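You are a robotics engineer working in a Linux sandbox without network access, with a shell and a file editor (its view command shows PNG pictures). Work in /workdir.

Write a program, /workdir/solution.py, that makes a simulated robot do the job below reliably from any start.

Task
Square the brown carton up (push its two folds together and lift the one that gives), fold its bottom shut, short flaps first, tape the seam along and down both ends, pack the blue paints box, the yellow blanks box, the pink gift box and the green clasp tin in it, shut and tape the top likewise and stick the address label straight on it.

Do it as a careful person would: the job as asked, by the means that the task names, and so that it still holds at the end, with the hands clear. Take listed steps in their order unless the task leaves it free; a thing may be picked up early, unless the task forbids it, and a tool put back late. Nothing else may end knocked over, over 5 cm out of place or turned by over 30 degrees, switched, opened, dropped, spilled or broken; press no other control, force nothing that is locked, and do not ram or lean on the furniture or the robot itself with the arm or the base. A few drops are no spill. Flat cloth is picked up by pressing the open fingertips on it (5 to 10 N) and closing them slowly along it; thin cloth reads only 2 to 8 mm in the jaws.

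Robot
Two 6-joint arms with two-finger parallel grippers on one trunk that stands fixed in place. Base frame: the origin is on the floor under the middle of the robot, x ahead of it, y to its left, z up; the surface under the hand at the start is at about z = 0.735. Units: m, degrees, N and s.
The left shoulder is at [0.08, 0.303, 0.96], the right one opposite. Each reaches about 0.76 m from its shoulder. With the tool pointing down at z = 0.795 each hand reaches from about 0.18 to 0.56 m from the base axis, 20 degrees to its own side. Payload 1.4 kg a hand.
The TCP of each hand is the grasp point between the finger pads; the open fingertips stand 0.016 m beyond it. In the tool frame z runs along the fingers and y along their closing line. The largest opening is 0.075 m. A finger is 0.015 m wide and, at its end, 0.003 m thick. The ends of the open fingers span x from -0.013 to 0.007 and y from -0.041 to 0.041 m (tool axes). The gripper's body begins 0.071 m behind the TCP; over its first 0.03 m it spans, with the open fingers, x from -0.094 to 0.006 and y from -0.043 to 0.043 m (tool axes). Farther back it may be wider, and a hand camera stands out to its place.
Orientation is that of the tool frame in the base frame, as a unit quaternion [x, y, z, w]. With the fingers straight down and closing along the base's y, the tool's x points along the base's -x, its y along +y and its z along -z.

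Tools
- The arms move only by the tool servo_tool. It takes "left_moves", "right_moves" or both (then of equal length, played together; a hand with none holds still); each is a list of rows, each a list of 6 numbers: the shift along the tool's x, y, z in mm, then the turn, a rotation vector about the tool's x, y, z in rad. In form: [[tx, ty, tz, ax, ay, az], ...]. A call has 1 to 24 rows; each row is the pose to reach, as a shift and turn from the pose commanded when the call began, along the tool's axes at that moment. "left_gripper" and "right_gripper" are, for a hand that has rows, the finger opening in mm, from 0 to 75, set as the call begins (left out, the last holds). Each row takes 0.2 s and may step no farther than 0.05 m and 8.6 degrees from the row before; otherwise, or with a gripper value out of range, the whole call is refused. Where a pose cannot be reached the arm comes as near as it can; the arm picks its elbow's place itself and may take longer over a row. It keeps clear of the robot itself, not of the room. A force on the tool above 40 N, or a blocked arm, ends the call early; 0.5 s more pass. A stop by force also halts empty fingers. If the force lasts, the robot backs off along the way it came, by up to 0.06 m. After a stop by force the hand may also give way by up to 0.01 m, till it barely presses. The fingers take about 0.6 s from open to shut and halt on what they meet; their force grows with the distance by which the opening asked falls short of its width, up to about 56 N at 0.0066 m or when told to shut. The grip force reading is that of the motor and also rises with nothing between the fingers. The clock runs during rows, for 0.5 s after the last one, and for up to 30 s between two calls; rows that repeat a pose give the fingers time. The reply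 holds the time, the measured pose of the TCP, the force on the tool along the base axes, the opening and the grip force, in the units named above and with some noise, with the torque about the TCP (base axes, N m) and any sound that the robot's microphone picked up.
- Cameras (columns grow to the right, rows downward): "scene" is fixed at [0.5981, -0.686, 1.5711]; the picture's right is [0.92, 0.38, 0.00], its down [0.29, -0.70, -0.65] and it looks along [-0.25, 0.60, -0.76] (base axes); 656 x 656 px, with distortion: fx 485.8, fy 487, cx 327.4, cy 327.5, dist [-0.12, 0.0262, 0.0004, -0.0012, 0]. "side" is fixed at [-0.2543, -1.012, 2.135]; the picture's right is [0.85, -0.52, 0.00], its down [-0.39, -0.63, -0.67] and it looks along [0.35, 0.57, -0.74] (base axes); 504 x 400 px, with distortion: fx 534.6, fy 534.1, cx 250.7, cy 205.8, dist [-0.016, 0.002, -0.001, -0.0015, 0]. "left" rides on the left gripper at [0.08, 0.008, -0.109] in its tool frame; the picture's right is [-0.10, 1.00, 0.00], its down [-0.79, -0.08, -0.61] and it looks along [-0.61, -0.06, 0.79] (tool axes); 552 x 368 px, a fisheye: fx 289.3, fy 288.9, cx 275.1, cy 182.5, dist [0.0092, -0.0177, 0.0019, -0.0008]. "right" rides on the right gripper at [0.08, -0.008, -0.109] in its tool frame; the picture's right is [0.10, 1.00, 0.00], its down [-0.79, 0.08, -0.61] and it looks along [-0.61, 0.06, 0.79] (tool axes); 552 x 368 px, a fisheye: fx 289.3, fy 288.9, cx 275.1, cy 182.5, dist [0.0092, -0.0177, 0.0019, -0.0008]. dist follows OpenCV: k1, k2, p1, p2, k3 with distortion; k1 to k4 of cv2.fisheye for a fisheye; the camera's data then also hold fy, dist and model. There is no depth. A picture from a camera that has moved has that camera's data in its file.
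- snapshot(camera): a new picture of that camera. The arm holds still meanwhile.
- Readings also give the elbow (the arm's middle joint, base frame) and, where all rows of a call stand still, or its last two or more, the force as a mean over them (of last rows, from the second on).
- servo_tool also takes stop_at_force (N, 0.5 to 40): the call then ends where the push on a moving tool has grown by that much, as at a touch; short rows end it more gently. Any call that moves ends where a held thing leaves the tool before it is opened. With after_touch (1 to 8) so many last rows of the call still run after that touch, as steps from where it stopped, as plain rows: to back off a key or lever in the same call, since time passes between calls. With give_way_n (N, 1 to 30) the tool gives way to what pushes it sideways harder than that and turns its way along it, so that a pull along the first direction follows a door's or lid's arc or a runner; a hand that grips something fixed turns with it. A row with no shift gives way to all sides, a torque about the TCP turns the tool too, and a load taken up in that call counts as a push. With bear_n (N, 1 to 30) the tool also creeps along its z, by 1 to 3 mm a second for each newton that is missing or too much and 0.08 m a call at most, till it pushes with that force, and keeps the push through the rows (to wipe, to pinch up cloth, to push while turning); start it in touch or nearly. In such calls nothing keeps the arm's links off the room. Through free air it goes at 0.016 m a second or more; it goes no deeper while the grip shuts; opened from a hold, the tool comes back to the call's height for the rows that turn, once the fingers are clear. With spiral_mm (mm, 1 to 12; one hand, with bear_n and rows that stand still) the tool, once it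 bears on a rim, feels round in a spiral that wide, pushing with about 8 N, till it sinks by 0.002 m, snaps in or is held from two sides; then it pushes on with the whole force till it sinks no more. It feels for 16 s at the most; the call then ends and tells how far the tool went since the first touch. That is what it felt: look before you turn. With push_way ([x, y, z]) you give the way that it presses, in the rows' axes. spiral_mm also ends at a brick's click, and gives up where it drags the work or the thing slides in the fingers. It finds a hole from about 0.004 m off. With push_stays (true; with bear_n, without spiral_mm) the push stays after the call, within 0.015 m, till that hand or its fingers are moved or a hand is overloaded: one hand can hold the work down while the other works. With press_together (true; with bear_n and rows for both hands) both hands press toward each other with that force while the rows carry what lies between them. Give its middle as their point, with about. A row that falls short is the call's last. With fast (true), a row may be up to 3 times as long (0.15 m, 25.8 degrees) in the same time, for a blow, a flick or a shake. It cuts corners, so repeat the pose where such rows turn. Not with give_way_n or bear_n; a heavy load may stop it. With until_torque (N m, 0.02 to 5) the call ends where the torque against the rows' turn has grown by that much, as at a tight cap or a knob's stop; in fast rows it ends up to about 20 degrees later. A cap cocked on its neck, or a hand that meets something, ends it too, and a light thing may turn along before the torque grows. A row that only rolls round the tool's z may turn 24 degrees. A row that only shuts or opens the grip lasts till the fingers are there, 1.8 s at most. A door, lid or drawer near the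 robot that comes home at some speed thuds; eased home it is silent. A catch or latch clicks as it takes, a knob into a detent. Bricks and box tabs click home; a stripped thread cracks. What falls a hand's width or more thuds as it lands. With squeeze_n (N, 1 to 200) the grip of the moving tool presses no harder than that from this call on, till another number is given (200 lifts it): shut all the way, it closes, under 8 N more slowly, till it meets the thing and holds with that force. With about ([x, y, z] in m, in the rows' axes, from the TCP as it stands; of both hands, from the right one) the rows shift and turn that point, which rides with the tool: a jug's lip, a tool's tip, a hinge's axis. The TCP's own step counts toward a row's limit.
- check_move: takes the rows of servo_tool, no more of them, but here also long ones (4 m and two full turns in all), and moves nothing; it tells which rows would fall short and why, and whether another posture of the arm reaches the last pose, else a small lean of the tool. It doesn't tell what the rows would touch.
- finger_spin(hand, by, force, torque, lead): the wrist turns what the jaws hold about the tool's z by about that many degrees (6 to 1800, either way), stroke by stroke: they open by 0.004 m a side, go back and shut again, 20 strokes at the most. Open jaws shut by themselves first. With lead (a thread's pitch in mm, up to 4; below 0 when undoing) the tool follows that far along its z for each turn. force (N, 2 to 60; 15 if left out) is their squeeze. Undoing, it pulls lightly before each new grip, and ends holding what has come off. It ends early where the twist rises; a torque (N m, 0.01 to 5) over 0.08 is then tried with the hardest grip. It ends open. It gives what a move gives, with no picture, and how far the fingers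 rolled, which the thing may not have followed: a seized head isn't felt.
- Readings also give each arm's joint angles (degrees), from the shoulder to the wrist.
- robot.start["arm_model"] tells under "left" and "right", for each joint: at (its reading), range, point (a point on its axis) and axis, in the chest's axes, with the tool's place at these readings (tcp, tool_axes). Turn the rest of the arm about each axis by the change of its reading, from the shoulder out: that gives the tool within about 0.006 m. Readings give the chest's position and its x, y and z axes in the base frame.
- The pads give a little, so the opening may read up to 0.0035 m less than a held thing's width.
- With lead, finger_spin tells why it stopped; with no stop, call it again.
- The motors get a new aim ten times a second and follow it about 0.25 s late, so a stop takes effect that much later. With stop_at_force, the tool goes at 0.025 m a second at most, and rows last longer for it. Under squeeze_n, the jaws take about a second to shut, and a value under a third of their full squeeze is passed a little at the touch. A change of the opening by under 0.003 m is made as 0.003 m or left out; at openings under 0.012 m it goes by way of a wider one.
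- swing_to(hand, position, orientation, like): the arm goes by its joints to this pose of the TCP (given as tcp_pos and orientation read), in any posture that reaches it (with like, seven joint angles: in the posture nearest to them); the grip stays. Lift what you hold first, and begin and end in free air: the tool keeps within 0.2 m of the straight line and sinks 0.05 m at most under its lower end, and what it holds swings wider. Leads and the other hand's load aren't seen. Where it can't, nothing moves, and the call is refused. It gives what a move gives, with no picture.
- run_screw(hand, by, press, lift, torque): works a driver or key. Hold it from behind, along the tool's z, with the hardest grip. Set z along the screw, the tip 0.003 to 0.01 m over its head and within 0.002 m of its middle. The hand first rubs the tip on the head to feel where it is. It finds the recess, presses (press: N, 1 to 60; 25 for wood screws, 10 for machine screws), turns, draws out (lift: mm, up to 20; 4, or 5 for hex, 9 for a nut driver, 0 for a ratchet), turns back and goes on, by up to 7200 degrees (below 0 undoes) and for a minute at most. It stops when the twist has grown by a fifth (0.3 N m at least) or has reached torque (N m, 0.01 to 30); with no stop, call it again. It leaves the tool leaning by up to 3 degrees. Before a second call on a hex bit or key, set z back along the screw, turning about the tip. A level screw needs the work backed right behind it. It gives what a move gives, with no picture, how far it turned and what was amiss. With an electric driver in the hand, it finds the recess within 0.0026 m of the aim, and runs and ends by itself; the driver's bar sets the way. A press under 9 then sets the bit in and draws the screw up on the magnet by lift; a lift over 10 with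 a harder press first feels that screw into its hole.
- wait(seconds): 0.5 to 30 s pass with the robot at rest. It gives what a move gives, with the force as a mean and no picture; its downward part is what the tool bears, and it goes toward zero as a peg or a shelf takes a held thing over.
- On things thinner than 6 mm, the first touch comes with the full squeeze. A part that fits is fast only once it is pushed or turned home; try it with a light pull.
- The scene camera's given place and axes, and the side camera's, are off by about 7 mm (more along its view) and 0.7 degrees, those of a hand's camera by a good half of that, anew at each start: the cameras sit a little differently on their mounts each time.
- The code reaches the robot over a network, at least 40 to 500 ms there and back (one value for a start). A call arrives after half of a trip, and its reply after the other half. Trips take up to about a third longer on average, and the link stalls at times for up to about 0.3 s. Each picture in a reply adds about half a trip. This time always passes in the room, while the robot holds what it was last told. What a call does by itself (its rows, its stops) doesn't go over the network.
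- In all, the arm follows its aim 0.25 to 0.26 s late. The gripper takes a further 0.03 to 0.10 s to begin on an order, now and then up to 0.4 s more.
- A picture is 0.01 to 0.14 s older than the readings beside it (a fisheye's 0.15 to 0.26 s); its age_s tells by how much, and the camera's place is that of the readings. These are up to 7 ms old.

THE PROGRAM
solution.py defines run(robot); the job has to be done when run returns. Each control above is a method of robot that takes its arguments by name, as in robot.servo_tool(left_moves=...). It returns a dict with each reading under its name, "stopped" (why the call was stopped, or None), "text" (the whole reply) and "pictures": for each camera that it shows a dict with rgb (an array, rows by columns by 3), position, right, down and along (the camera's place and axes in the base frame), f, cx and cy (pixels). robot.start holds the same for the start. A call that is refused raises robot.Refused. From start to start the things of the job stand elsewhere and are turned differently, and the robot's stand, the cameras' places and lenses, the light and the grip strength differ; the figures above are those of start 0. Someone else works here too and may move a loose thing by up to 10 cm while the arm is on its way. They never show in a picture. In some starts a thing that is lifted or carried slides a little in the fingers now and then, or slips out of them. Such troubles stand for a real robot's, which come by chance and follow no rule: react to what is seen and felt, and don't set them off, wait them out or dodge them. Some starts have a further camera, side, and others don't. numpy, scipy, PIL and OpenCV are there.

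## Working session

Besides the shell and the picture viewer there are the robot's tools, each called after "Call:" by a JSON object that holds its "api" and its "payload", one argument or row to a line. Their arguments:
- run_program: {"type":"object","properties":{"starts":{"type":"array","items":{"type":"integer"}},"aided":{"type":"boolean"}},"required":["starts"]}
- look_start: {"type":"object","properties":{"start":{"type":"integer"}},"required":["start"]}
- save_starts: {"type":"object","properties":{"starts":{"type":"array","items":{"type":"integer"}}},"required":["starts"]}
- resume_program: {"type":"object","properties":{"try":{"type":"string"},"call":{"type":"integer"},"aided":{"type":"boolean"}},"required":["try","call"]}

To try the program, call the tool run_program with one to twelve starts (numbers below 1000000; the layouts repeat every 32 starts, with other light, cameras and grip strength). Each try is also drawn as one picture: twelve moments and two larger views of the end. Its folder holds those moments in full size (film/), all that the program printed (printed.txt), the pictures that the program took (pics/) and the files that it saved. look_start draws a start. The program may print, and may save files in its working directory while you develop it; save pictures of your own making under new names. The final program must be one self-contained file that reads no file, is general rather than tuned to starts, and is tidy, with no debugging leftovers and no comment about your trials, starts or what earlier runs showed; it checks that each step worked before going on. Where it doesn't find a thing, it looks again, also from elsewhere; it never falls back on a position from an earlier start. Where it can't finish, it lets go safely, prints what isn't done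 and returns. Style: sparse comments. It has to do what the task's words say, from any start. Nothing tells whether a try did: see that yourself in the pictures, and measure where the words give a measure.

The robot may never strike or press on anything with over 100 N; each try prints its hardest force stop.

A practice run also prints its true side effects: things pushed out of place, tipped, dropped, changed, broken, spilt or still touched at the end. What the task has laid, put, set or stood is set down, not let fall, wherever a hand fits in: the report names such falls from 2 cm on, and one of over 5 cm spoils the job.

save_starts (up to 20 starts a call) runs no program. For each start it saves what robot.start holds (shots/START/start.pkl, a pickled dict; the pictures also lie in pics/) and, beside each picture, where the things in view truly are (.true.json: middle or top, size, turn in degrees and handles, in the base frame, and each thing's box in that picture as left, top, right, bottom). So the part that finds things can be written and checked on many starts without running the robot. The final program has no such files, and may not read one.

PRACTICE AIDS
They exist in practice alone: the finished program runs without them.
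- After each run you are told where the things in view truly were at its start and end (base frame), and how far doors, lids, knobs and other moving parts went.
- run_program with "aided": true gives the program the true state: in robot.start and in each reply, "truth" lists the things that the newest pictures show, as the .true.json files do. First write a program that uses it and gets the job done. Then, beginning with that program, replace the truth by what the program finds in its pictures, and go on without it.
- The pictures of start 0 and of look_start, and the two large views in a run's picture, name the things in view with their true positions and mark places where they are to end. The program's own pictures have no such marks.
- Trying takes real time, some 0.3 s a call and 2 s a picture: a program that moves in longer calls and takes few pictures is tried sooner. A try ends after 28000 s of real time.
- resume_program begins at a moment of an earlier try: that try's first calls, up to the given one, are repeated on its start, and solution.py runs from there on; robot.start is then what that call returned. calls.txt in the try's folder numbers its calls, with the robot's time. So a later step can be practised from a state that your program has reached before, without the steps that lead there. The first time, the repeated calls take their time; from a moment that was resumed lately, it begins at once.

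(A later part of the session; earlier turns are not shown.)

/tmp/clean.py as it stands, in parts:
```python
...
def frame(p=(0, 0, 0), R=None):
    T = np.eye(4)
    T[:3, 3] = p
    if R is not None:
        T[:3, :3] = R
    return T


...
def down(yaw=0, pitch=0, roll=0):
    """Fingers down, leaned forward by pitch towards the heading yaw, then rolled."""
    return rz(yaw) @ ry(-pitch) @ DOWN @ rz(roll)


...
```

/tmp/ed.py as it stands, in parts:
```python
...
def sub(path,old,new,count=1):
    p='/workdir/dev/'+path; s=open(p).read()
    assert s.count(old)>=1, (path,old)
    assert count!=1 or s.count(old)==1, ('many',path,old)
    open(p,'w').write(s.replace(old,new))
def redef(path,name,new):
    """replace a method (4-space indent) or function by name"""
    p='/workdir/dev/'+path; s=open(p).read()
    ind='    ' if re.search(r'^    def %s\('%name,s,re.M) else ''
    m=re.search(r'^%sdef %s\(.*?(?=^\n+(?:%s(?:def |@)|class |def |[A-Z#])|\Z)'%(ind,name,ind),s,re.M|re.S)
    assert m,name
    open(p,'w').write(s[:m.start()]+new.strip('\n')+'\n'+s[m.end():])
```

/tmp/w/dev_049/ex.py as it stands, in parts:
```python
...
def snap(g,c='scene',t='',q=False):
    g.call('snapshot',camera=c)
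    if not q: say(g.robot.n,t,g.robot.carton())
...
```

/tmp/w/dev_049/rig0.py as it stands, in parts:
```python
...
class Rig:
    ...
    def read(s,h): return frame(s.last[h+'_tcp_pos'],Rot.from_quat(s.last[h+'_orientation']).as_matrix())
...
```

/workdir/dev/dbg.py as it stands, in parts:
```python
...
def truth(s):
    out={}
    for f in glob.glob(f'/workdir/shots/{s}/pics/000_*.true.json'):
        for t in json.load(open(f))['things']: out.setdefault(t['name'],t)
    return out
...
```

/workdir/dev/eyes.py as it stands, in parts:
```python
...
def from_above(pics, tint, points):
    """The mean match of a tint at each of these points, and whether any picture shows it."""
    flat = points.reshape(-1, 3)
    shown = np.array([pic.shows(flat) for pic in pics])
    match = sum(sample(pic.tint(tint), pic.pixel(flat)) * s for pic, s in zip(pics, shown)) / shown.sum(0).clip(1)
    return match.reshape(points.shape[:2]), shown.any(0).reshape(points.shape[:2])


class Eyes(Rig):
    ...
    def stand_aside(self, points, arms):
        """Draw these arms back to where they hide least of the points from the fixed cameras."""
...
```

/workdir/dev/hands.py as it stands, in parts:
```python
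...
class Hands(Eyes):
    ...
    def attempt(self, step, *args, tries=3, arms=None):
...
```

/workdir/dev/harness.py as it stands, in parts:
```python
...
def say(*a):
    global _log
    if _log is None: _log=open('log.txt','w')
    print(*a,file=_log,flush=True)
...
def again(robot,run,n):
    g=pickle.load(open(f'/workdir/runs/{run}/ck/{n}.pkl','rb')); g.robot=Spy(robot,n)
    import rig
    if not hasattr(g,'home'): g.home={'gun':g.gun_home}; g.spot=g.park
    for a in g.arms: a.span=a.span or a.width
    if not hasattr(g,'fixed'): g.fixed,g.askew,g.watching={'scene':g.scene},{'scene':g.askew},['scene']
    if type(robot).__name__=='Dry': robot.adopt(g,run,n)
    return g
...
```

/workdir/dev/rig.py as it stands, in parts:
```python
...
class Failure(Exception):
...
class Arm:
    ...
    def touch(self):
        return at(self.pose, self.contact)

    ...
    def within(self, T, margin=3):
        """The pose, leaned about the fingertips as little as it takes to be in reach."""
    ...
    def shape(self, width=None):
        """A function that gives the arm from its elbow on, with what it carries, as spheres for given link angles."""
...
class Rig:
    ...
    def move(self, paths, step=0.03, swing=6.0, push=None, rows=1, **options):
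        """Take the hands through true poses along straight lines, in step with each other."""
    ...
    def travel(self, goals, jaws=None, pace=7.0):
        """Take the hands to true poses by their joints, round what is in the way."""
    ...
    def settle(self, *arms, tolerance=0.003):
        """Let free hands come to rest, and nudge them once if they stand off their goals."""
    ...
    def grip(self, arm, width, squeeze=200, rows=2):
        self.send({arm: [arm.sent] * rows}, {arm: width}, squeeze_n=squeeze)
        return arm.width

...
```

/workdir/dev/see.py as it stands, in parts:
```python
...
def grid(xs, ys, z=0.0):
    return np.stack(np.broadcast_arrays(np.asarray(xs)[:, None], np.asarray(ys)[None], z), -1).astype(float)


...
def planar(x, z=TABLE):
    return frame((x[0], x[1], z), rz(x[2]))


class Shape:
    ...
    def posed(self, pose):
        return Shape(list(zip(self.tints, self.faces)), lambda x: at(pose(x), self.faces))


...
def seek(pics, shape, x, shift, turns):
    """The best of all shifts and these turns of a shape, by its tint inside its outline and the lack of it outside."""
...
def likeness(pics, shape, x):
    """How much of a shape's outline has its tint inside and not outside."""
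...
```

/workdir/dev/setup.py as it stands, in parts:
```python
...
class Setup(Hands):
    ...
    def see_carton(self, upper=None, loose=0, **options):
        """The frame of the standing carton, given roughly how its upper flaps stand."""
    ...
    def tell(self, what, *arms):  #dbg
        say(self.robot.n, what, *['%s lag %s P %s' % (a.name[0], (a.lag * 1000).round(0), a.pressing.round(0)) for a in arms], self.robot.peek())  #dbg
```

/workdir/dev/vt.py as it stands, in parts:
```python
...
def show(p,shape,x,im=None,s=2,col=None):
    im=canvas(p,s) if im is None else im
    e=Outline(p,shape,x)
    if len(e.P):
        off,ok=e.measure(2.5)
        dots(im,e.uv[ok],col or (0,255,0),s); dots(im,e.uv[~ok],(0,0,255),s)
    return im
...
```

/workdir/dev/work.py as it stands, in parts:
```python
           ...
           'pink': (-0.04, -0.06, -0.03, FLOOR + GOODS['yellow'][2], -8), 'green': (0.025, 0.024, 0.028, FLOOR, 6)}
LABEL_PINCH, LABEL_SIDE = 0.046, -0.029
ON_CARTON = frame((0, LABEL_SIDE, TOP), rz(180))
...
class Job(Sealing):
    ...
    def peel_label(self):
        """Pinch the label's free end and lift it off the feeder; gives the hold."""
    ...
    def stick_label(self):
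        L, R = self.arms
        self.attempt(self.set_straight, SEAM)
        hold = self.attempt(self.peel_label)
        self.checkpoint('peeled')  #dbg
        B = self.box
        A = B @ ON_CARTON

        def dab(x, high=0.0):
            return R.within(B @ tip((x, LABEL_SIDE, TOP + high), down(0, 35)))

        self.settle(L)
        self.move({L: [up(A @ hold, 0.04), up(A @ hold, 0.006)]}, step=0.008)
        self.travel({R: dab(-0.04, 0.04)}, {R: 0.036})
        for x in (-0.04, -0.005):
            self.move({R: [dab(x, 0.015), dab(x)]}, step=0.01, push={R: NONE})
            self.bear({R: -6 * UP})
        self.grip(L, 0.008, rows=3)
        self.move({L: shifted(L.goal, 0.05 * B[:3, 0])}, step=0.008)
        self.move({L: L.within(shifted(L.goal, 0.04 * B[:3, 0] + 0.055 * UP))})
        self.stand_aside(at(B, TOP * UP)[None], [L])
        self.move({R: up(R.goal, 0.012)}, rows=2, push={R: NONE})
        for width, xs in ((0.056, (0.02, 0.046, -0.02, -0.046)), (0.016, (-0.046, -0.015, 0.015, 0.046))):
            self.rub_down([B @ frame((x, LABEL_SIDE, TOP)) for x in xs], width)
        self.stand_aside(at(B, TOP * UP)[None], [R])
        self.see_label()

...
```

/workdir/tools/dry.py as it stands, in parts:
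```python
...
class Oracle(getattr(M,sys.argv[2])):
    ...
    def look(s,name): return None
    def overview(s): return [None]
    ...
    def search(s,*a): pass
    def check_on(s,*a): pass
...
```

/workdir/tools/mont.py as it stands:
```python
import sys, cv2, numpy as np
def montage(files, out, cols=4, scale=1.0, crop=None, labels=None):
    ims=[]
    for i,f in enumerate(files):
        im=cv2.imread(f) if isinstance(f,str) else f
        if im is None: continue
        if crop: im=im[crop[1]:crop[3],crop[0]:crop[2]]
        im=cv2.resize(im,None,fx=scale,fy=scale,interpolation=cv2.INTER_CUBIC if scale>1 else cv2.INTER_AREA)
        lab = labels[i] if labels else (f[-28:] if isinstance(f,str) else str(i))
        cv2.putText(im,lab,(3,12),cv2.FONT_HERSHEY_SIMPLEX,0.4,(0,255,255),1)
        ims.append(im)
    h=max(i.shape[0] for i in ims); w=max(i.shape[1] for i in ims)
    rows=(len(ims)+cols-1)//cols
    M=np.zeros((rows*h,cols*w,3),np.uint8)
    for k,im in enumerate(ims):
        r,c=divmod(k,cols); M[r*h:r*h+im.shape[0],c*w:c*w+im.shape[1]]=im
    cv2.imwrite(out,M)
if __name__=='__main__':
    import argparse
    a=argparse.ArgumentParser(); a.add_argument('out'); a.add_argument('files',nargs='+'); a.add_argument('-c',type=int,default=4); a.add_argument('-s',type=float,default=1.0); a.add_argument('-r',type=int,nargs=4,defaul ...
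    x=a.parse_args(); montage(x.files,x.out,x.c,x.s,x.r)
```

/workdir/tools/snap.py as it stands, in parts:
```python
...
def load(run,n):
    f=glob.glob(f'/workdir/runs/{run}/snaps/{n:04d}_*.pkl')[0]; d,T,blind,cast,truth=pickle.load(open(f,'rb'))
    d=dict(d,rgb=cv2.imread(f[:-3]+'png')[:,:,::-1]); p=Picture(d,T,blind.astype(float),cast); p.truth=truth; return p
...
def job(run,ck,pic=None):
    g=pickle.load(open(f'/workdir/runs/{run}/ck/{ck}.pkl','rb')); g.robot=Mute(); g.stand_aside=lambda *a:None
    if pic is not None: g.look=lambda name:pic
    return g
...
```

```bash
cd /workdir && ls runs/075_start210 runs/075_start210/pics | head -30 | tr '\n' ' '; grep -n "peel_label" runs/075_start210/trace.txt | cut -c1-200 | head -14; cat runs/075_start210/calls.txt | sed -n 809,818p | cut -c1-150; python3 tools/mont.py /tmp/m.png runs/075_start210/snaps/0809_left.png runs/075_start210/snaps/0826_left.png runs/075_start210/snaps/0818_scene.png -c 3 -s 1
```

```text
runs/075_start210: calls.txt ck film film.png fits log.txt pics printed.txt snaps solution.py trace.txt  runs/075_start210/pics: 000_left.json 000_left.png 000_right.json 000_right.png 000_scene.json 000_scene.png 000_side.json 000_side.png 002_scene.json 002_scene.png 003_side.json 003_side.png 004_scene.json 004_scene.png 005_scene.json 005_scene.png 846:807 807 peel_label/peer/travel l 13 ok q [-8. 50. 55. 45.  0. -1.] dq [-0.1  0.1  1.1 -0.1  0.5 -0.2] push [0. 0. 0.] P [-0.8  0.1  2.6] F [-8.3  2.2 -1.4] w 0.042
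847:808 808 peel_label/peer/settle l 1 ok q [-8. 50. 55. 45.  0. -1.] dq [-0.1  0.1  0.6 -0.4  0.5 -0.2] push [0. 0. 0.] P [-0.7  0.1  1.6] F [-7.   2.1 -1.1] w 0.042
848:810 810 attempt/peel_label/travel l 22 ok q [ -6.  43. 119. -47.   7. -93.] dq [-0.   0.1 -0.   1.5  0.4  1. ] push [0. 0. 0.] P [-1.9  0.2  2.1] F [-0.2 -0.6  0.9] w 0.026
849:811 811 attempt/peel_label/move l 2 ok q [ -6.  48. 113. -45.   6. -93.] dq [-0.  -0.2  0.1  0.2 -0.  -0.1] push [0. 0. 0.] P [ 1.3 -0.1 -0.6] F [-3.7  0.8  1.9] w 0.026
850:812 812 attempt/peel_label/settle l 1 ok q [ -6.  48. 113. -45.   6. -93.] dq [ 0.1 -0.1  0.   0.7 -0.  -0.1] push [0. 0. 0.] P [ 0.5 -0.1  0.1] F [-4.2 -0.5  2.1] w 0.026
851:813 813 attempt/peel_label/move l 6 ok q [ -5.  51. 106. -41.   6. -93.] dq [ 0.1 -0.   0.3 -0.4 -0.1 -0.2] push [0. 0. 0.] P [ 2.4 -0.5 -1.4] F [ 2.1 -1.4 -2.9] w 0.026
852:814 814 attempt/peel_label/grip l 6 ok q [ -5.  51. 106. -41.   6. -93.] dq [ 0.1 -0.2  0.3  0.5 -0.1 -0.2] push [0. 0. 0.] P [ 2.4 -0.5 -0.9] F [ 1.8 -1.3 -3.5] w 0.0
853:815 815 attempt/peel_label/move l 3 ok q [ -5.  48. 106. -39.   6. -93.] dq [ 0.1 -0.2 -0.1 -0.3 -0.2 -0.2] push [0. 0. 0.] P [ 1.1 -0.2 -0.8] F [ 4.9 -1.3 -4. ] w 0.0
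854:816 816 attempt/peel_label/move l 5 ok q [ -5.  37. 111. -33.   6. -93.] dq [ 0.3 -0.2  0.2 -0.9 -0.4 -0.2] push [0. 0. 0.] P [ 3.2 -0.9 -2. ] F [ 4.3 -0.5 -1.9] w 0.0
855:817 817 attempt/peel_label/travel l 8 ok q [-12.  20. 125. -16. -47. -60.] dq [ 0.2 -0.1  0.  -0.2  0.7 -0.5] push [0. 0. 0.] P [-0.5 -0.5 -0. ] F [ 4.8 -0.2 -1.5] w 0.0
858:824 824 peel_label/peer/travel l 13 ok q [-7. 50. 55. 45.  0. -1.] dq [-0.  -0.3  0.2 -0.8 -0.5 -1. ] push [0. 0. 0.] P [-0.5  0.4 -0. ] F [-8.3  1.5 -1.5] w 0.03
859:825 825 peel_label/peer/settle l 1 ok q [-7. 50. 55. 45.  0. -1.] dq [-0.  -0.2  0.2  0.4  0.3  0.1] push [0. 0. 0.] P [ 0.3 -0.1 -0.2] F [-8.   0.3 -1.3] w 0.03
860:827 827 attempt/peel_label/travel l 19 ok q [ -6.  44. 119. -47.   7. -93.] dq [ 0.1  0.2  0.6 -0.2 -0.   0.3] push [0. 0. 0.] P [ 3.9 -0.8 -1.9] F [ 0.9 -1.1  1.2] w 0.026
861:828 828 attempt/peel_label/move l 2 ok q [ -6.  48. 112. -45.   6. -93.] dq [-0.1 -0.2  0.7 -0.4  0.   0.1] push [0. 0. 0.] P [ 4.9 -0.7 -2.5] F [-3.2 -1.2  1.4] w 0.026
809 1282.4 s snapshot
810 1288.1 s servo_tool
811 1289.2 s servo_tool
812 1290.1 s servo_tool
813 1292.0 s servo_tool
814 1294.2 s servo_tool
815 1295.5 s servo_tool
816 1297.2 s servo_tool
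817 1301.2 s servo_tool
818 1301.4 s snapshot
```

View /tmp/m.png

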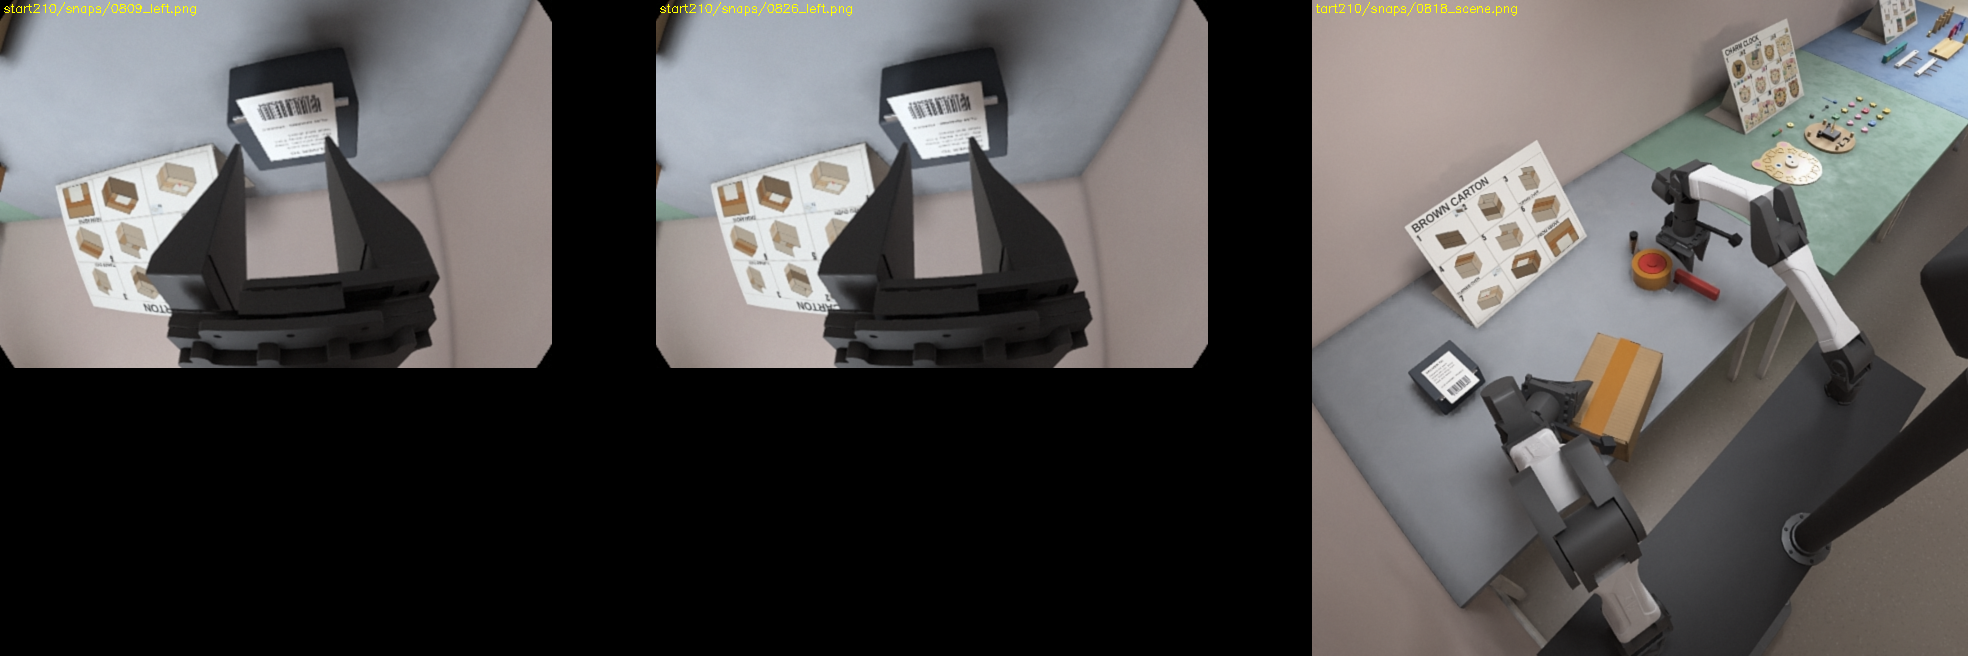

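```bash
cd /workdir && cat > solution.py <<'EOF'
import sys; sys.path.insert(0,'/workdir/dev')
from work import *
from harness import *
@guarded
def run(robot):
    g=again(robot,'075_start210',802)
    plain=g.send
    def send(orders,jaws=None,**k):
        plain(orders,jaws,**k)
        if g.L in orders and g.L.touch[0]>0.55 and g.L.touch[2]<0.9:
            g.look('left'); g.look('scene'); g.look('side')
            say('tip',at(inv(planar(g.seen['label'],TABLE+LABEL_HIGH)),g.L.touch)*1000,g.L.width, {k:v for k,v in g.robot.truth.items() if 'label' in k})
    g.send=send
    g.see_carton()
    g.peel_label()
EOF
```

```text
(no output)
```

Call:
{"api": "resume_program", "payload": {
  "try": "075_start210",
  "call": 802,
  "aided": true
}}

```text
start 210: the program ran to its end; ended at 1313 s after 44 calls; force stops 0; side effects: none; picture: runs/076_start210/film.png
truly, at the start (base frame, m): brown carton middle [0.501, -0.018, 0.737], turned -97.0 degrees; blue paints box middle [0.6, 0.363, 0.754], turned -25.0 degrees; brown carton inside top [0.457, -0.013, 0.813], turned -97.0 degrees; yellow blanks box middle [0.484, 0.146, 0.752], turned -179.0 degrees; pink gift box middle [0.582, 0.172, 0.749], turned -119.0 degrees; green clasp tin middle [0.443, -0.55, 0.752], turned 140.0 degrees; address label middle [0.709, 0.227, 0.81], turned -88.0 degrees; brown carton back bottom flap middle [0.395, -0.156, 0.746], turned to 0.0 degrees (shut 90.0, open 0.0); brown carton right bottom flap middle [0.395, -0.192, 0.739], turned to -0.0 degrees (shut 90.0, open 0.0); brown carton back wall middle [0.484, -0.167, 0.746], turned to 178.0 degrees (shut 90.0, open 0.0); brown carton right wall middle [0.479, -0.202, 0.739], turned to 2.0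 degrees (shut 90.0, open 0.0); brown carton left bottom flap middle [0.421, 0.027, 0.743], turned to 0.0 degrees (shut 90.0, open 0.0); brown carton front bottom flap middle [0.413, -0.007, 0.737], turned to 0.0 degrees (shut 90.0, open 0.0); brown carton back top flap middle [0.572, -0.177, 0.746], turned to 0.0 degrees (shut 90.0, open 0.0); brown carton right top flap middle [0.564, -0.212, 0.739], turned to -0.0 degrees (shut 90.0, open 0.0); brown carton left wall middle [0.505, 0.017, 0.743], turned to 2.0 degrees (shut 90.0, open 0.0)
truly, at the end (base frame, m): brown carton middle [0.354, -0.024, 0.787], turned 114.0 degrees; address label middle [0.709, 0.227, 0.81], turned -88.0 degrees; brown carton right top flap middle [0.395, 0.072, 0.834], turned to 90.0 degrees (shut 90.0, open 0.0); brown carton back top flap middle [0.461, 0.018, 0.838], turned to 90.3 degrees (shut 90.0, open 0.0); brown carton front top flap middle [0.389, -0.009, 0.838], turned to 90.1 degrees (shut 90.0, open 0.0); red tape gun middle [0.589, -0.356, 0.764], turned 7.0 degrees; brown carton right wall middle [0.381, 0.107, 0.787], turned to 91.2 degrees (shut 90.0, open 0.0); brown carton back wall middle [0.497, 0.034, 0.787], turned to 88.8 degrees (shut 90.0, open 0.0); brown carton left top flap middle [0.456, -0.063, 0.833], turned to 91.9 degrees (shut 90.0, open 0.0); brown carton left wall middle [0.47, -0.098, 0.787], turned to 91.2 degrees (shut 90.0, open 0.0); brown carton left bottom flap middle [0.456, -0.063, 0.74], turned to 89.7 degrees (shut 90.0, open 0.0); label feeder middle [0.735, 0.228, 0.772], turned -88.0 degrees
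truly, parts that move: brown carton back bottom flap turns from 90 (shut) to 0 (open) degrees: 0 at the start, -15.6 to 90.6 on the way, 90 at the end; brown carton right bottom flap turns from 90 (shut) to 0 (open) degrees: -0 at the start, -0 to 172 on the way, 89.7 at the end; brown carton back wall turns from 90 (shut) to 0 (open) degrees: 178 at the start, 45 to 178 on the way, 88.8 at the end; brown carton right wall turns from 90 (shut) to 0 (open) degrees: 2 at the start, 2 to 135 on the way, 91.2 at the end; brown carton left bottom flap turns from 90 (shut) to 0 (open) degrees: 0 at the start, 0 to 172 on the way, 89.7 at the end; brown carton front bottom flap turns from 90 (shut) to 0 (open) degrees: 0 at the start, 0 to 90.4 on the way, 90 at the end; brown carton back top flap turns from 90 (shut) to 0 (open) degrees: 0 at the start, 0 to 90.4 on the way, 90.3 at the end; brown carton right top flap turns from 90 (shut) to 0 (open) degrees: -0 at the start, -0 to 112.1 on the way, 90 at the end
EXC Failure('the label is still on the feeder')
rig.Failure: the label is still on the feeder
```

```bash
cd /workdir && grep "^tip" runs/076_start210/log.txt | cut -c1-70; grep "^tip" runs/076_start210/log.txt | head -1 | cut -c60-700; ls runs/076_start210/snaps/*.png | xargs -n1 basename | tr '\n' ' '
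```

```text
tip [-98.163   8.705  68.528] 0.042 {'address label': {'name': 'addres
tip [-94.915   7.124  71.975] 0.042 {'address label': {'name': 'addres
tip [-94.151   1.084  13.497] 0.026 {'address label': {'name': 'addres
tip [-68.756  -0.309  12.323] 0.026 {'address label': {'name': 'addres
tip [-69.603   0.509   8.369] 0.026 {'address label': {'name': 'addres
tip [-46.18    0.352  10.308] 0.026 {'address label': {'name': 'addres
tip [-47.266   0.151   9.096] 0.0 {'address label': {'name': 'address 
tip [-44.746  -0.168  29.155] 0.0 {'address label': {'name': 'address 
tip [-61.985   1.919  83.592] 0.0 {'address label': {'name': 'address 
e': 'address label', 'centre': [0.709, 0.227, 0.81], 'size': [0.076, 0.114, 0.0], 'yaw': -88.0, 'tilt': 0, 'foot_top_z': [0.809, 0.811], 'n': 810}, 'label feeder': {'name': 'label feeder', 'centre': [0.735, 0.228, 0.772], 'size': [0.12, 0.118, 0.075], 'yaw': -88.0, 'tilt': 0, 'foot_top_z': [0.735, 0.81], 'n': 810}}
0803_scene.png 0804_side.png 0805_scene.png 0806_side.png 0808_left.png 0809_scene.png 0810_side.png 0812_left.png 0813_scene.png 0814_side.png 0815_left.png 0817_left.png 0818_scene.png 0819_side.png 0821_left.png 0822_scene.png 0823_side.png 0825_left.png 0826_scene.png 0827_side.png 0829_left.png 0830_scene.png 0831_side.png 0833_left.png 0834_scene.png 0835_side.png 0837_left.png 0838_scene.png 0839_side.png 0841_left.png 0842_scene.png 0843_side.png 0845_scene.png 0846_side.png 
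```

```bash
cd /workdir/runs/076_start210/snaps && python3 ../../../tools/mont.py /tmp/m1.png 0825_left.png 0829_left.png 0833_left.png 0837_left.png -c 4 -s 1.5 -r 150 30 430 260; python3 ../../../tools/mont.py /tmp/m2.png 0826_scene.png 0830_scene.png 0834_scene.png 0838_scene.png -c 4 -s 3 -r 80 320 220 450; python3 -c "
import cv2,numpy as np
a=cv2.imread('/tmp/m1.png');b=cv2.imread('/tmp/m2.png');w=min(a.shape[1],b.shape[1]);cv2.imwrite('/tmp/m.png',np.vstack([a[:,:w],b[:,:w]]))"
```

```text
(no output)
```

View /tmp/m.png

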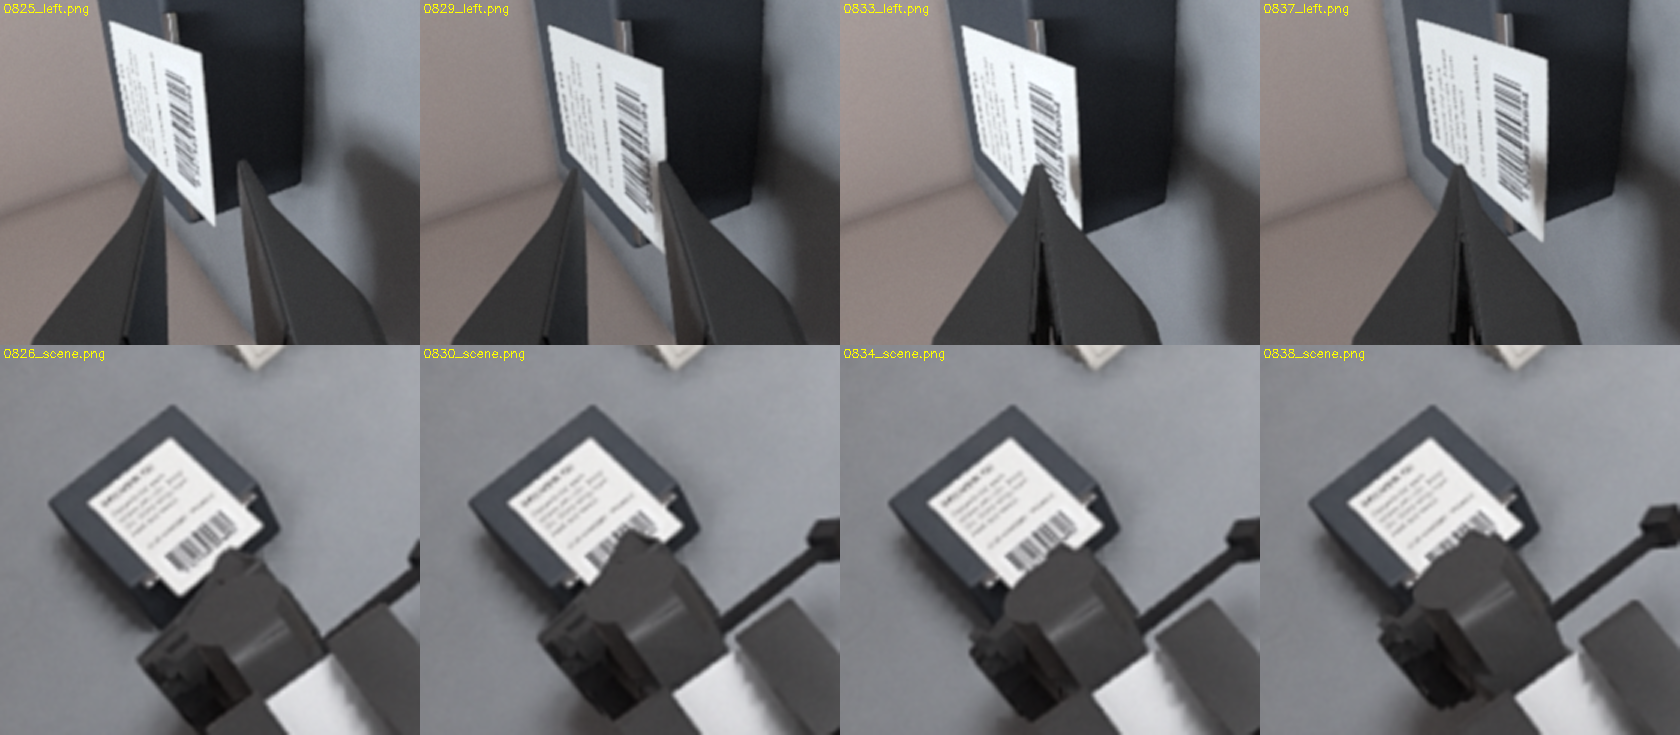

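```bash
cd /workdir && cat tools/snap.py; cat dev/see.py
```

```text
"""offline: a Job whose look() replays a saved picture"""
import sys,os,glob; sys.path.insert(0,'/workdir/dev'); os.makedirs('/tmp/dry',exist_ok=True); os.chdir('/tmp/dry')
from vt import *
from work import *
import harness
def load(run,n):
    f=glob.glob(f'/workdir/runs/{run}/snaps/{n:04d}_*.pkl')[0]; d,T,blind,cast,truth=pickle.load(open(f,'rb'))
    d=dict(d,rgb=cv2.imread(f[:-3]+'png')[:,:,::-1]); p=Picture(d,T,blind.astype(float),cast); p.truth=truth; return p
class Mute:
    n=0
    def __getattr__(s,k): return lambda *a,**b:''
def job(run,ck,pic=None):
    g=pickle.load(open(f'/workdir/runs/{run}/ck/{ck}.pkl','rb')); g.robot=Mute(); g.stand_aside=lambda *a:None
    if pic is not None: g.look=lambda name:pic
    return g
harness._log=sys.stdout
from rig import *

# Hue, its tolerance and the saturations at which a tint begins to count and counts fully, against the table's grey.
TINTS = {'card': (58, 13, 0.18, 0.31), 'tape': (62, 12, 0.48, 0.66), 'roll': (58, 16, 0.07, 0.2), 'red': (11, 13, 0.12, 0.3), 'pink': (-14, 13, 0.08, 0.2),
         'yellow': (81, 9, 0.2, 0.4), 'green': (140, 15, 0.23, 0.36), 'blue': (212, 25, 0.06, 0.14)}


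def ramp(x, low, high):
    return np.clip((x - low) / (high - low), 0, 1)


def units(v):
    return v / (np.linalg.norm(v, axis=-1, keepdims=True) + 1e-12)


def grid(xs, ys, z=0.0):
    return np.stack(np.broadcast_arrays(np.asarray(xs)[:, None], np.asarray(ys)[None], z), -1).astype(float)


def sample(image, uv):
    places = np.asarray(uv, np.float32).reshape(-1, 2)
    padded = np.resize(places, (len(places) // 1000 + 1, 1000, 2))
    values = cv2.remap(image, padded, None, cv2.INTER_LINEAR, borderMode=cv2.BORDER_REPLICATE)
    return values.reshape(-1, *image.shape[2:])[:len(places)].reshape(uv.shape[:-1] + image.shape[2:])


def behind(eye, P, balls):
    """Which of the points these spheres hide from the eye."""
    centres, hidden = balls[:, :3] - eye, [np.zeros(0, bool)]
    for first in range(0, len(P), 4000):
        rays = P[first:first + 4000] - eye
        along = units(rays) @ centres.T
        reached = np.clip(along, 0, np.linalg.norm(rays, axis=1, keepdims=True))
        hidden.append(((centres ** 2).sum(1) + reached * (reached - 2 * along) < balls[:, 3] ** 2).any(1))
    return np.concatenate(hidden)


class Picture(View):
    """A view with its colours told against the table's, and the spheres of the robot that may hide things in it."""

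    def __init__(self, data, T, blind, cast=None):
        super().__init__(data)
        self.T, self.blind, self.maps = T, blind, {}
        smooth = cv2.GaussianBlur(self.rgb.astype(np.float32), (0, 0), 0.7) + 4
        chroma, grey = -np.diff(np.log(smooth), axis=2), smooth.mean(2)
        table = grid(np.linspace(0.3, 0.75, 40), np.linspace(-0.55, 0.5, 80), TABLE).reshape(-1, 3)
        uv = self.pixel(table[self.shows(table)])
        tints, greys = sample(chroma, uv), sample(grey, uv)
        self.cast = vec(0.03, 0.03) if cast is None else cast
        for radius in (0.16, 0.08, 0.05, 0.035, 0.035) if cast is None else (0.035,):
            plain = (np.abs(tints - self.cast).max(1) < radius) & (greys > 70)
            if cast is None and plain.any():
                self.cast = np.median(tints[plain], 0)
        self.grey = grey / (np.median(greys[plain]) if plain.sum() > 20 else 160)
        self.chroma = chroma - self.cast.astype(np.float32)
        self.colour = np.dstack([grey, -2 * np.diff(smooth, axis=2)])

    def tint(self, name):
        if name not in self.maps:
            a, b = self.chroma[..., 0], self.chroma[..., 1]
            strength = np.hypot(a, b)
            if name in TINTS:
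                hue, off, low, high = TINTS[name]
                match = ramp(np.abs(wrap(np.degrees(np.arctan2(b, a)) - hue)), off + 4, off - 4) * ramp(strength, low, high)
                match *= ramp(self.grey, 0.15, 0.3)
            else:
                low, high = {'white': (0.7, 1.35), 'dark': (0.7, 0.5), 'table': (0.4, 0.6)}[name]
                match = ramp(self.grey, low, high) * ramp(strength, *{'table': (0.1, 0.05)}.get(name, (0.35, 0.2)))
            self.maps[name] = match.astype(np.float32)
        return self.maps[name]

    def shows(self, P):
        eye, uv = self.T[:3, 3], self.pixel(P)
        framed = (units(P - eye) @ self.T[:3, 2] > 0.3) & (uv > 3).all(1) & (uv < (self.w - 4, self.h - 4)).all(1)
        return framed & ~behind(eye, P, self.blind)


def polygon(corners, size=16):
    return np.array(list(corners) + [corners[-1]] * (size - len(corners)), float)


def prism(tint, rim, low, high):
    rim = np.asarray(rim, float)
    sides = [[(*a, low), (*b, low), (*b, high), (*a, high)] for a, b in zip(rim, np.roll(rim, -1, 0))]
    return [(tint, face) for face in sides + [[(*p, z) for p in rim] for z in (low, high)]]


def oblong(x0, x1, y0, y1):
    return [(x0, y0), (x1, y0), (x1, y1), (x0, y1)]


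def circle(x, y, r):
    return [(x + 1.013 * r * np.cos(a), y + 1.013 * r * np.sin(a)) for a in np.arange(16) * np.pi / 8]


def planar(x, z=TABLE):
    return frame((x[0], x[1], z), rz(x[2]))


class Shape:
    """Convex faces with their tints; corners(x) places them by parameters that begin with x, y and yaw."""

    def __init__(self, faces, corners=None):
        size = max(len(face) for _, face in faces)
        self.tints = np.array([tint for tint, _ in faces])
        self.faces = np.array([polygon(face, size) for _, face in faces])
        self.corners = corners or (lambda x: at(planar(x), self.faces))

    def posed(self, pose):
        return Shape(list(zip(self.tints, self.faces)), lambda x: at(pose(x), self.faces))


class Outline:
    """Points on those edges of a shape that a picture should show."""

    def __init__(self, pic, shape, x, gap=4):
        self.pic, faces, eye = pic, shape.corners(x), pic.T[:3, 3]
        edges = np.roll(faces, -1, 1) - faces
        middles, normals = faces.mean(1), units(np.cross(edges[:, 0], edges[:, 1]))
        inward = np.cross(normals[:, None], edges)
        pitch = np.linalg.norm(middles.mean(0) - eye) / pic.f[0]
        lengths = np.linalg.norm(edges, axis=2)
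        counts = np.ceil(lengths / max(gap * pitch, lengths.sum() / 900)).astype(int).ravel()
        index = np.repeat(np.arange(counts.size), counts)
        share = ((np.arange(len(index)) - (np.cumsum(counts) - counts)[index] + 0.5) / counts[index])[:, None]
        f, k = np.divmod(index, faces.shape[1])
        P = faces[f, k] + share * edges[f, k]
        out = units(np.cross(edges[f, k], P - eye))
        out *= np.sign((out * (P - middles[f])).sum(1, keepdims=True)) * np.linalg.norm(P - eye, axis=1, keepdims=True) / pic.f[0]

        def first(Q):
            depth = ((middles - eye) * normals).sum(1) / ((Q - eye) @ normals.T + 1e-12)
            hits = eye + depth.T[..., None] * (Q - eye)
            within = (hits @ inward.transpose(0, 2, 1) - (faces * inward).sum(2)[:, None] > -1e-12).all(2).T
            depth = np.where(within & (depth > 0), depth, np.inf)
            return np.where(depth.min(1) < np.inf, depth.argmin(1), -1), depth.min(1)

        (inner, _), (outer, depth) = first(P - 1.5 * out), first(P + 1.5 * out)
        alike = (outer >= 0) & (shape.tints[outer] == shape.tints[f])
        bent = np.abs((normals[outer] * normals[f]).sum(1)) < 0.8
        keep = (inner == f) & (depth > 0.985) & (~alike | bent)
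        self.whole = (keep & ~alike).sum()
        keep &= pic.shows(P) & pic.shows(P + 3 * out)
        self.f, self.k, self.share, self.alike = f[keep], k[keep], share[keep], alike[keep]
        self.tints, self.P = shape.tints[self.f], P[keep]
        self.uv = pic.pixel(self.P)
        along = pic.pixel(self.P + 1e-3 * units(edges[f, k][keep])) - self.uv
        self.normal = units(along[:, ::-1] * (1, -1))
        self.normal *= np.sign(((pic.pixel(self.P + out[keep]) - self.uv) * self.normal).sum(1, keepdims=True))

    def pixels(self, faces):
        a, b = faces[self.f, self.k], faces[self.f, (self.k + 1) % faces.shape[1]]
        return self.pic.pixel(a + self.share * (b - a))

    def evidence(self, uv):
        found = np.zeros(uv.shape[:-1], np.float32)
        for tint in set(self.tints):
            found[self.tints == tint] = sample(self.pic.tint(tint), uv[self.tints == tint])
        return found

    def measure(self, reach):
        """How many pixels outside each point the picture's edge lies, and whether one was found."""
        steps = np.arange(-reach - 2.5, reach + 2.6, 0.5)
        line = self.uv[:, None] + self.normal[:, None] * steps[:, None]
        colour, tint = sample(self.pic.colour, line), self.evidence(line)
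        before, after = colour[:, 2:-8] + colour[:, 4:-6], colour[:, 6:-4] + colour[:, 8:-2]
        step = np.linalg.norm(before - after, axis=2)
        contrast = step / np.maximum(before[..., 0], after[..., 0]).clip(120)
        gate = tint[:, :-10] * np.where(self.alike[:, None], tint[:, 10:], 1 - 0.75 * tint[:, 10:])
        peak = (step > np.roll(step, 1, 1)) & (step >= np.roll(step, -1, 1))
        peak[:, [0, -1]] = False
        steps = steps[5:-5]
        score = peak * gate * np.minimum(contrast, 0.25) * (1 - 0.4 * (steps / reach) ** 2)
        i, best = np.arange(len(line)), score.argmax(1).clip(1, len(steps) - 2)
        a, b, c = (step[i, best + d] for d in (-1, 0, 1))
        offset = steps[best] + np.clip(0.25 * (a - c) / np.minimum(a - 2 * b + c, -1e-6), -0.25, 0.25)
        return offset, (score[i, best] > 0.045) & (~self.alike | (reach < 4))


def seek(pics, shape, x, shift, turns):
    """The best of all shifts and these turns of a shape, by its tint inside its outline and the lack of it outside."""
    moves = grid(*[np.linspace(-shift, shift, 1 + 2 * min(9, int(shift / 0.004 + 1)))] * 2).reshape(-1, 3)
    best = (-np.inf, x)
    for yaw in turns:
        trial, score = np.r_[x[:2], x[2] + yaw, x[3:]], np.zeros(len(moves))
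        for pic in pics:
            edge = Outline(pic, shape, trial)
            if len(edge.P):
                spacing = max(1.0, shift / 18 * pic.f[0] / np.linalg.norm(edge.P.mean(0) - pic.T[:3, 3]))
                uv = pic.pixel(edge.P[:, None] + moves)
                for d in (1.3 * spacing, 3 * spacing + 1):
                    across = d * edge.normal[:, None]
                    score += (edge.evidence(uv - across) - edge.evidence(uv + across))[~edge.alike].sum(0)
        best = max(best, (score.max(), np.r_[trial[:2] + moves[score.argmax(), :2], trial[2:]]), key=lambda b: b[0])
    return best[1]


def likeness(pics, shape, x):
    """How much of a shape's outline has its tint inside and not outside."""
    total = 0
    for edge in (Outline(pic, shape, x) for pic in pics):
        inside, outside = (edge.evidence(edge.uv + d * edge.normal)[~edge.alike] for d in (-2, 3))
        total += (inside - outside - 0.35).sum()
    return total


class Fit:
    """A shape's parameters drawn onto the edges in pictures; support is the share of its outline that they bear out."""

    def __init__(self, pics, shape, x, spread, reaches=(6, 4, 3, 2.5), prior=None):
        x, spread = np.array(x, float), np.array(spread, float)
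        prior, free = x.copy() if prior is None else prior, np.nonzero(spread)[0]
        for reach in reaches:
            nudged = [shape.corners(x + 1e-3 * spread[i] * (np.arange(len(x)) == i)) for i in free]
            parts, self.shown = [], 0
            for pic in pics:
                edge = Outline(pic, shape, x)
                slopes = np.array([((edge.pixels(c) - edge.uv) * edge.normal).sum(1) * 1e3 for c in nudged]).T
                parts.append((slopes, *edge.measure(reach), ~edge.alike))
                self.shown = max(self.shown, (~edge.alike).sum() / (edge.whole + 1))
            slopes, offset, found, rim = (np.concatenate(p) for p in zip(*parts))
            step, lag = np.zeros(len(free)), (prior - x)[free] / spread[free]
            for scale in np.geomspace(reach, max(0.6, reach / 5), 8):
                weight = 0.5 * found / (1 + ((offset - slopes @ step) / scale) ** 2)
                self.sureness = slopes.T * weight @ slopes
                step = np.linalg.solve(self.sureness + np.eye(len(free)), slopes.T * weight @ offset + lag)
            x[free] += step * spread[free]
        self.x, self.sureness = x, self.sureness / np.outer(spread[free], spread[free])
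        self.count = int((found & rim & (np.abs(offset - slopes @ step) < 1.5)).sum())
        self.support = self.count / max(rim.sum(), 12)
```

```bash
cd /workdir && cat > /tmp/t.py <<'EOF'
exec(open('/workdir/tools/snap.py').read())
import vt
g=job('075_start210',802)
x0=vec(0.711,0.225,1.6)
shape=SHAPES['label'].posed(lambda x: planar(x,TABLE+x[3]))
out=[]
for n in (817,821,825):
    pic=load('076_start210',n)
    t=time.time()
    starts=[np.r_[x0,z] for z in np.arange(-0.02,0.021,0.005)]
    x=max((seek([pic],shape,s,0.012,(-4,0,4)) for s in starts),key=lambda x:likeness([pic],shape,x))
    f=Fit([pic],shape,x,(0.01,0.01,5,0.01),(14,9,6,4,3,2.5))
    print(n,x,f.x,f.support,f.count,f.shown,np.sqrt(np.diag(np.linalg.inv(f.sureness))),time.time()-t)
    out.append(vt.show(pic,shape,f.x))
cv2.imwrite('/tmp/m.png',np.hstack(out))
EOF
python3 /tmp/t.py
```

```text
817 [ 0.717  0.225  1.6   -0.005] [ 0.715  0.223  2.147 -0.003] 0.8545454545454545 188 0.8178438661710037 [0.   0.   0.19 0.  ] 0.2392442226409912
821 [ 0.717  0.225  1.6   -0.005] [ 0.715  0.223  2.258 -0.002] 0.8217054263565892 212 0.8927335640138409 [0.   0.   0.15 0.  ] 0.285400390625
825 [ 0.717  0.225  1.6   -0.005] [ 0.715  0.224  2.306 -0.003] 0.8326996197718631 219 0.8945578231292517 [0.    0.    0.149 0.   ] 0.2681386470794678
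```

View /tmp/m.png

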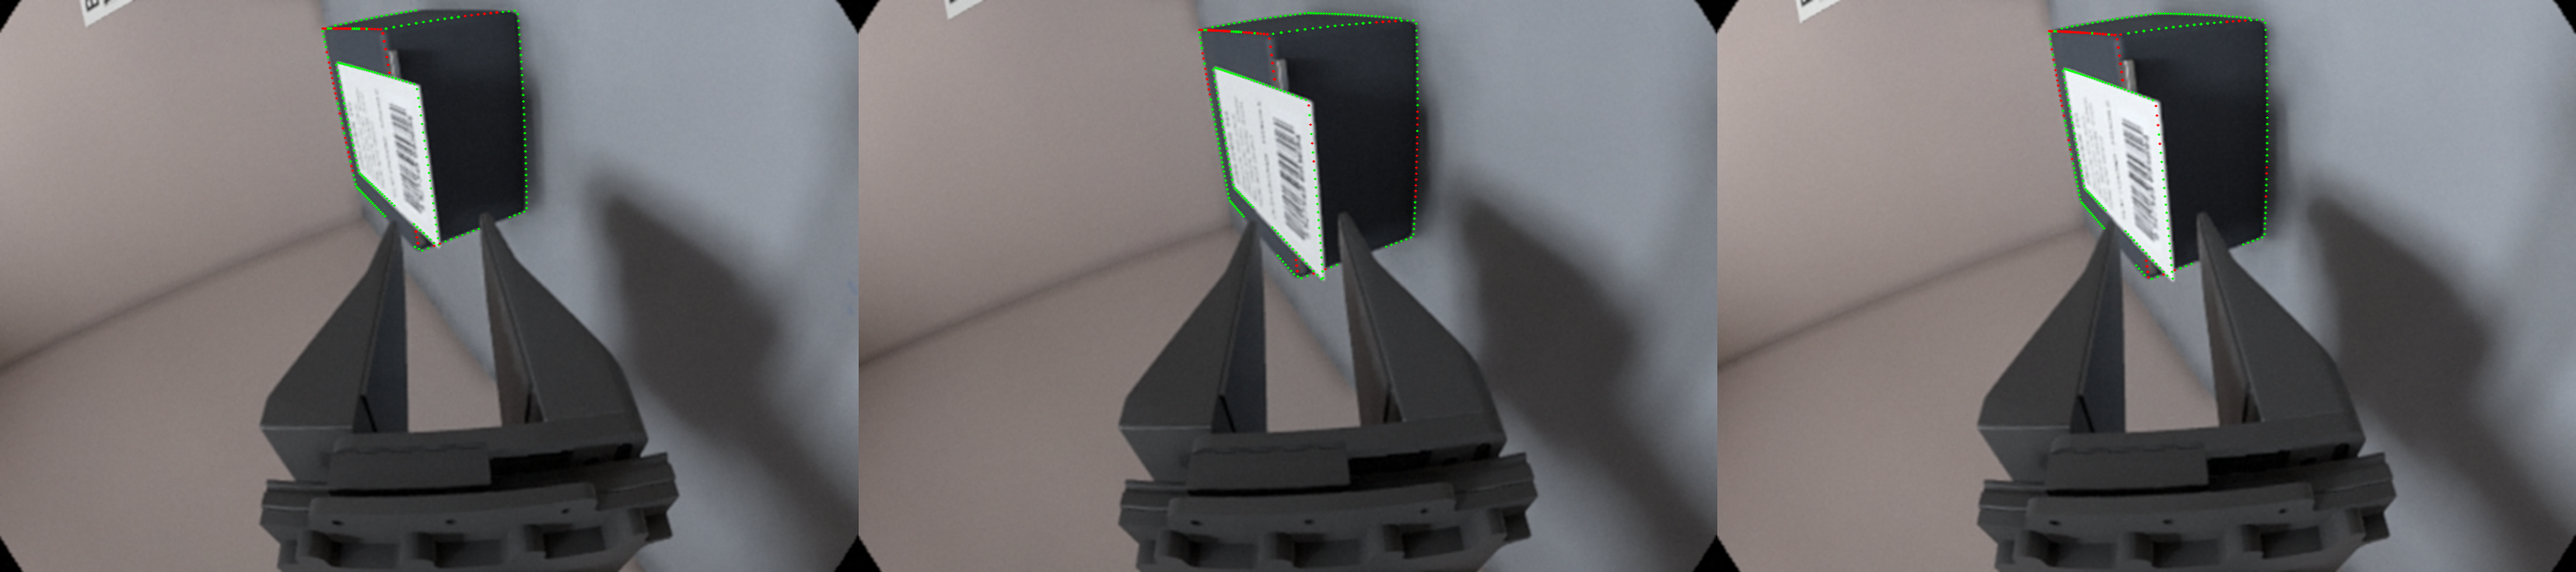

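```bash
cd /workdir && cat > /tmp/e.py <<'EOF'
exec(open('/workdir/tools/ed.py').read())
redef('work','peel_label','''
    def peel_label(self, pinches):
        """Pinch the label's free end, deeper at each try, and lift it off the feeder; gives the hold."""
        L, deep = self.L, next(pinches)
        self.check_on('label')
        A, roomy = planar(self.seen['label'], TABLE + LABEL_HIGH), self.roomy(L, 0.026, ('label',))
        holds = [tip((deep - 0.057, 0, 0), down(yaw, lean, -90)) for lean in (65, 72, 57, 50) for yaw in (0, 12, -12, 24, -24)]
        hold = next((h for h in holds if all(roomy(A @ h @ frame((0, 0, -back)), 3, 0.01) for back in (0, 0.06))), holds[0])
        self.travel({L: A @ hold @ frame((0, 0, -0.06))}, {L: 0.026})
        self.settle(L)
        pics, shape = [self.look(L.name)], SHAPES['label'].posed(lambda x: planar(x, TABLE + x[3]))
        starts = [seek(pics, shape, np.r_[self.seen['label'], z], 0.025, (-6, 0, 6)) for z in np.linspace(-0.02, 0.02, 9)]
        fit = Fit(pics, shape, max(starts, key=lambda x: likeness(pics, shape, x)), (0.01, 0.01, 5, 0.01), (14, 9, 6, 4, 3, 2.5))
        say('  close', self.seen['label'], fit.x, fit.support, fit.count, fit.shown)  #dbg
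        if fit.support < 0.55:
            self.stand_aside(A[None, :3, 3], [L])
            self.search('label')
            raise Failure('the label is not where it was')
        A = planar(fit.x, TABLE + LABEL_HIGH + fit.x[3])
        self.move({L: A @ hold @ frame((0, 0, -0.03))}, step=0.015)
        self.settle(L)
        self.move({L: [up(A @ hold, -0.002), up(A @ hold, -0.022 * hold[2, 2])]}, step=0.008, rows=2)
        self.grip(L, 0, rows=6)
        self.tell(('label', L.width), L)  #dbg
        self.move({L: up(A @ hold, 0.025)}, step=0.006)
        self.move({L: L.within(up(A @ hold @ frame((0, 0, -0.02)), 0.07))}, step=0.012)
        self.travel({L: up(self.box @ ON_CARTON @ hold, 0.08)})
        spots = grid(np.linspace(-0.045, 0.045, 7), np.linspace(-0.028, 0.028, 5), LABEL_HIGH)
        white, shown = from_above(self.overview(), 'white', at(planar(self.seen['label']), spots))
        say('  feeder', white.mean(), shown.mean())  #dbg
        if white.sum() > 0.6 * max(shown.sum(), 8):
            raise Failure('the label is still on the feeder')
        return hold
''')
sub('work',"hold = self.attempt(self.peel_label)","hold = self.attempt(self.peel_label, iter((0.012, 0.015, 0.018, 0.02)), tries=4)")
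sub('work',"LABEL_PINCH, LABEL_SIDE = 0.046, -0.029","LABEL_SIDE = -0.029")
EOF
cat tools/ed.py; python3 /tmp/e.py; cat > solution.py <<'EOF'
import sys; sys.path.insert(0,'/workdir/dev')
from work import *
from harness import *
@guarded
def run(robot):
    g=again(robot,'075_start210',802)
    g.stick_label()
EOF
```

```text
import re,sys
def sub(path,old,new,count=1):
    p='/workdir/dev/'+path; s=open(p).read()
    assert s.count(old)>=1, (path,old)
    assert count!=1 or s.count(old)==1, ('many',path,old)
    open(p,'w').write(s.replace(old,new))
def redef(path,name,new):
    """replace a method (4-space indent) or function by name"""
    p='/workdir/dev/'+path; s=open(p).read()
    ind='    ' if re.search(r'^    def %s\('%name,s,re.M) else ''
    m=re.search(r'^%sdef %s\(.*?(?=^\n+(?:%s(?:def |@)|class |def |[A-Z#])|\Z)'%(ind,name,ind),s,re.M|re.S)
    assert m,name
    open(p,'w').write(s[:m.start()]+new.strip('\n')+'\n'+s[m.end():])Traceback (most recent call last):
  File "/tmp/e.py", line 2, in <module>
    redef('work','peel_label','''
    ~~~~~^^^^^^^^^^^^^^^^^^^^^^^^
        def peel_label(self, pinches):
        ^^^^^^^^^^^^^^^^^^^^^^^^^^^^^^
    ...<30 lines>...
            return hold
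            ^^^^^^^^^^^
    ''')
    ^^^^
  File "<string>", line 9, in redef
FileNotFoundError: [Errno 2] No such file or directory: '/workdir/dev/work'
```

```bash
cd /workdir && sed -i "s#p='/workdir/dev/'+path;#p='/workdir/dev/'+path.replace('.py','')+'.py';#" tools/ed.py && python3 /tmp/e.py && grep -n "LABEL_PINCH" dev/*.py | head
```

```text
(no output)
```

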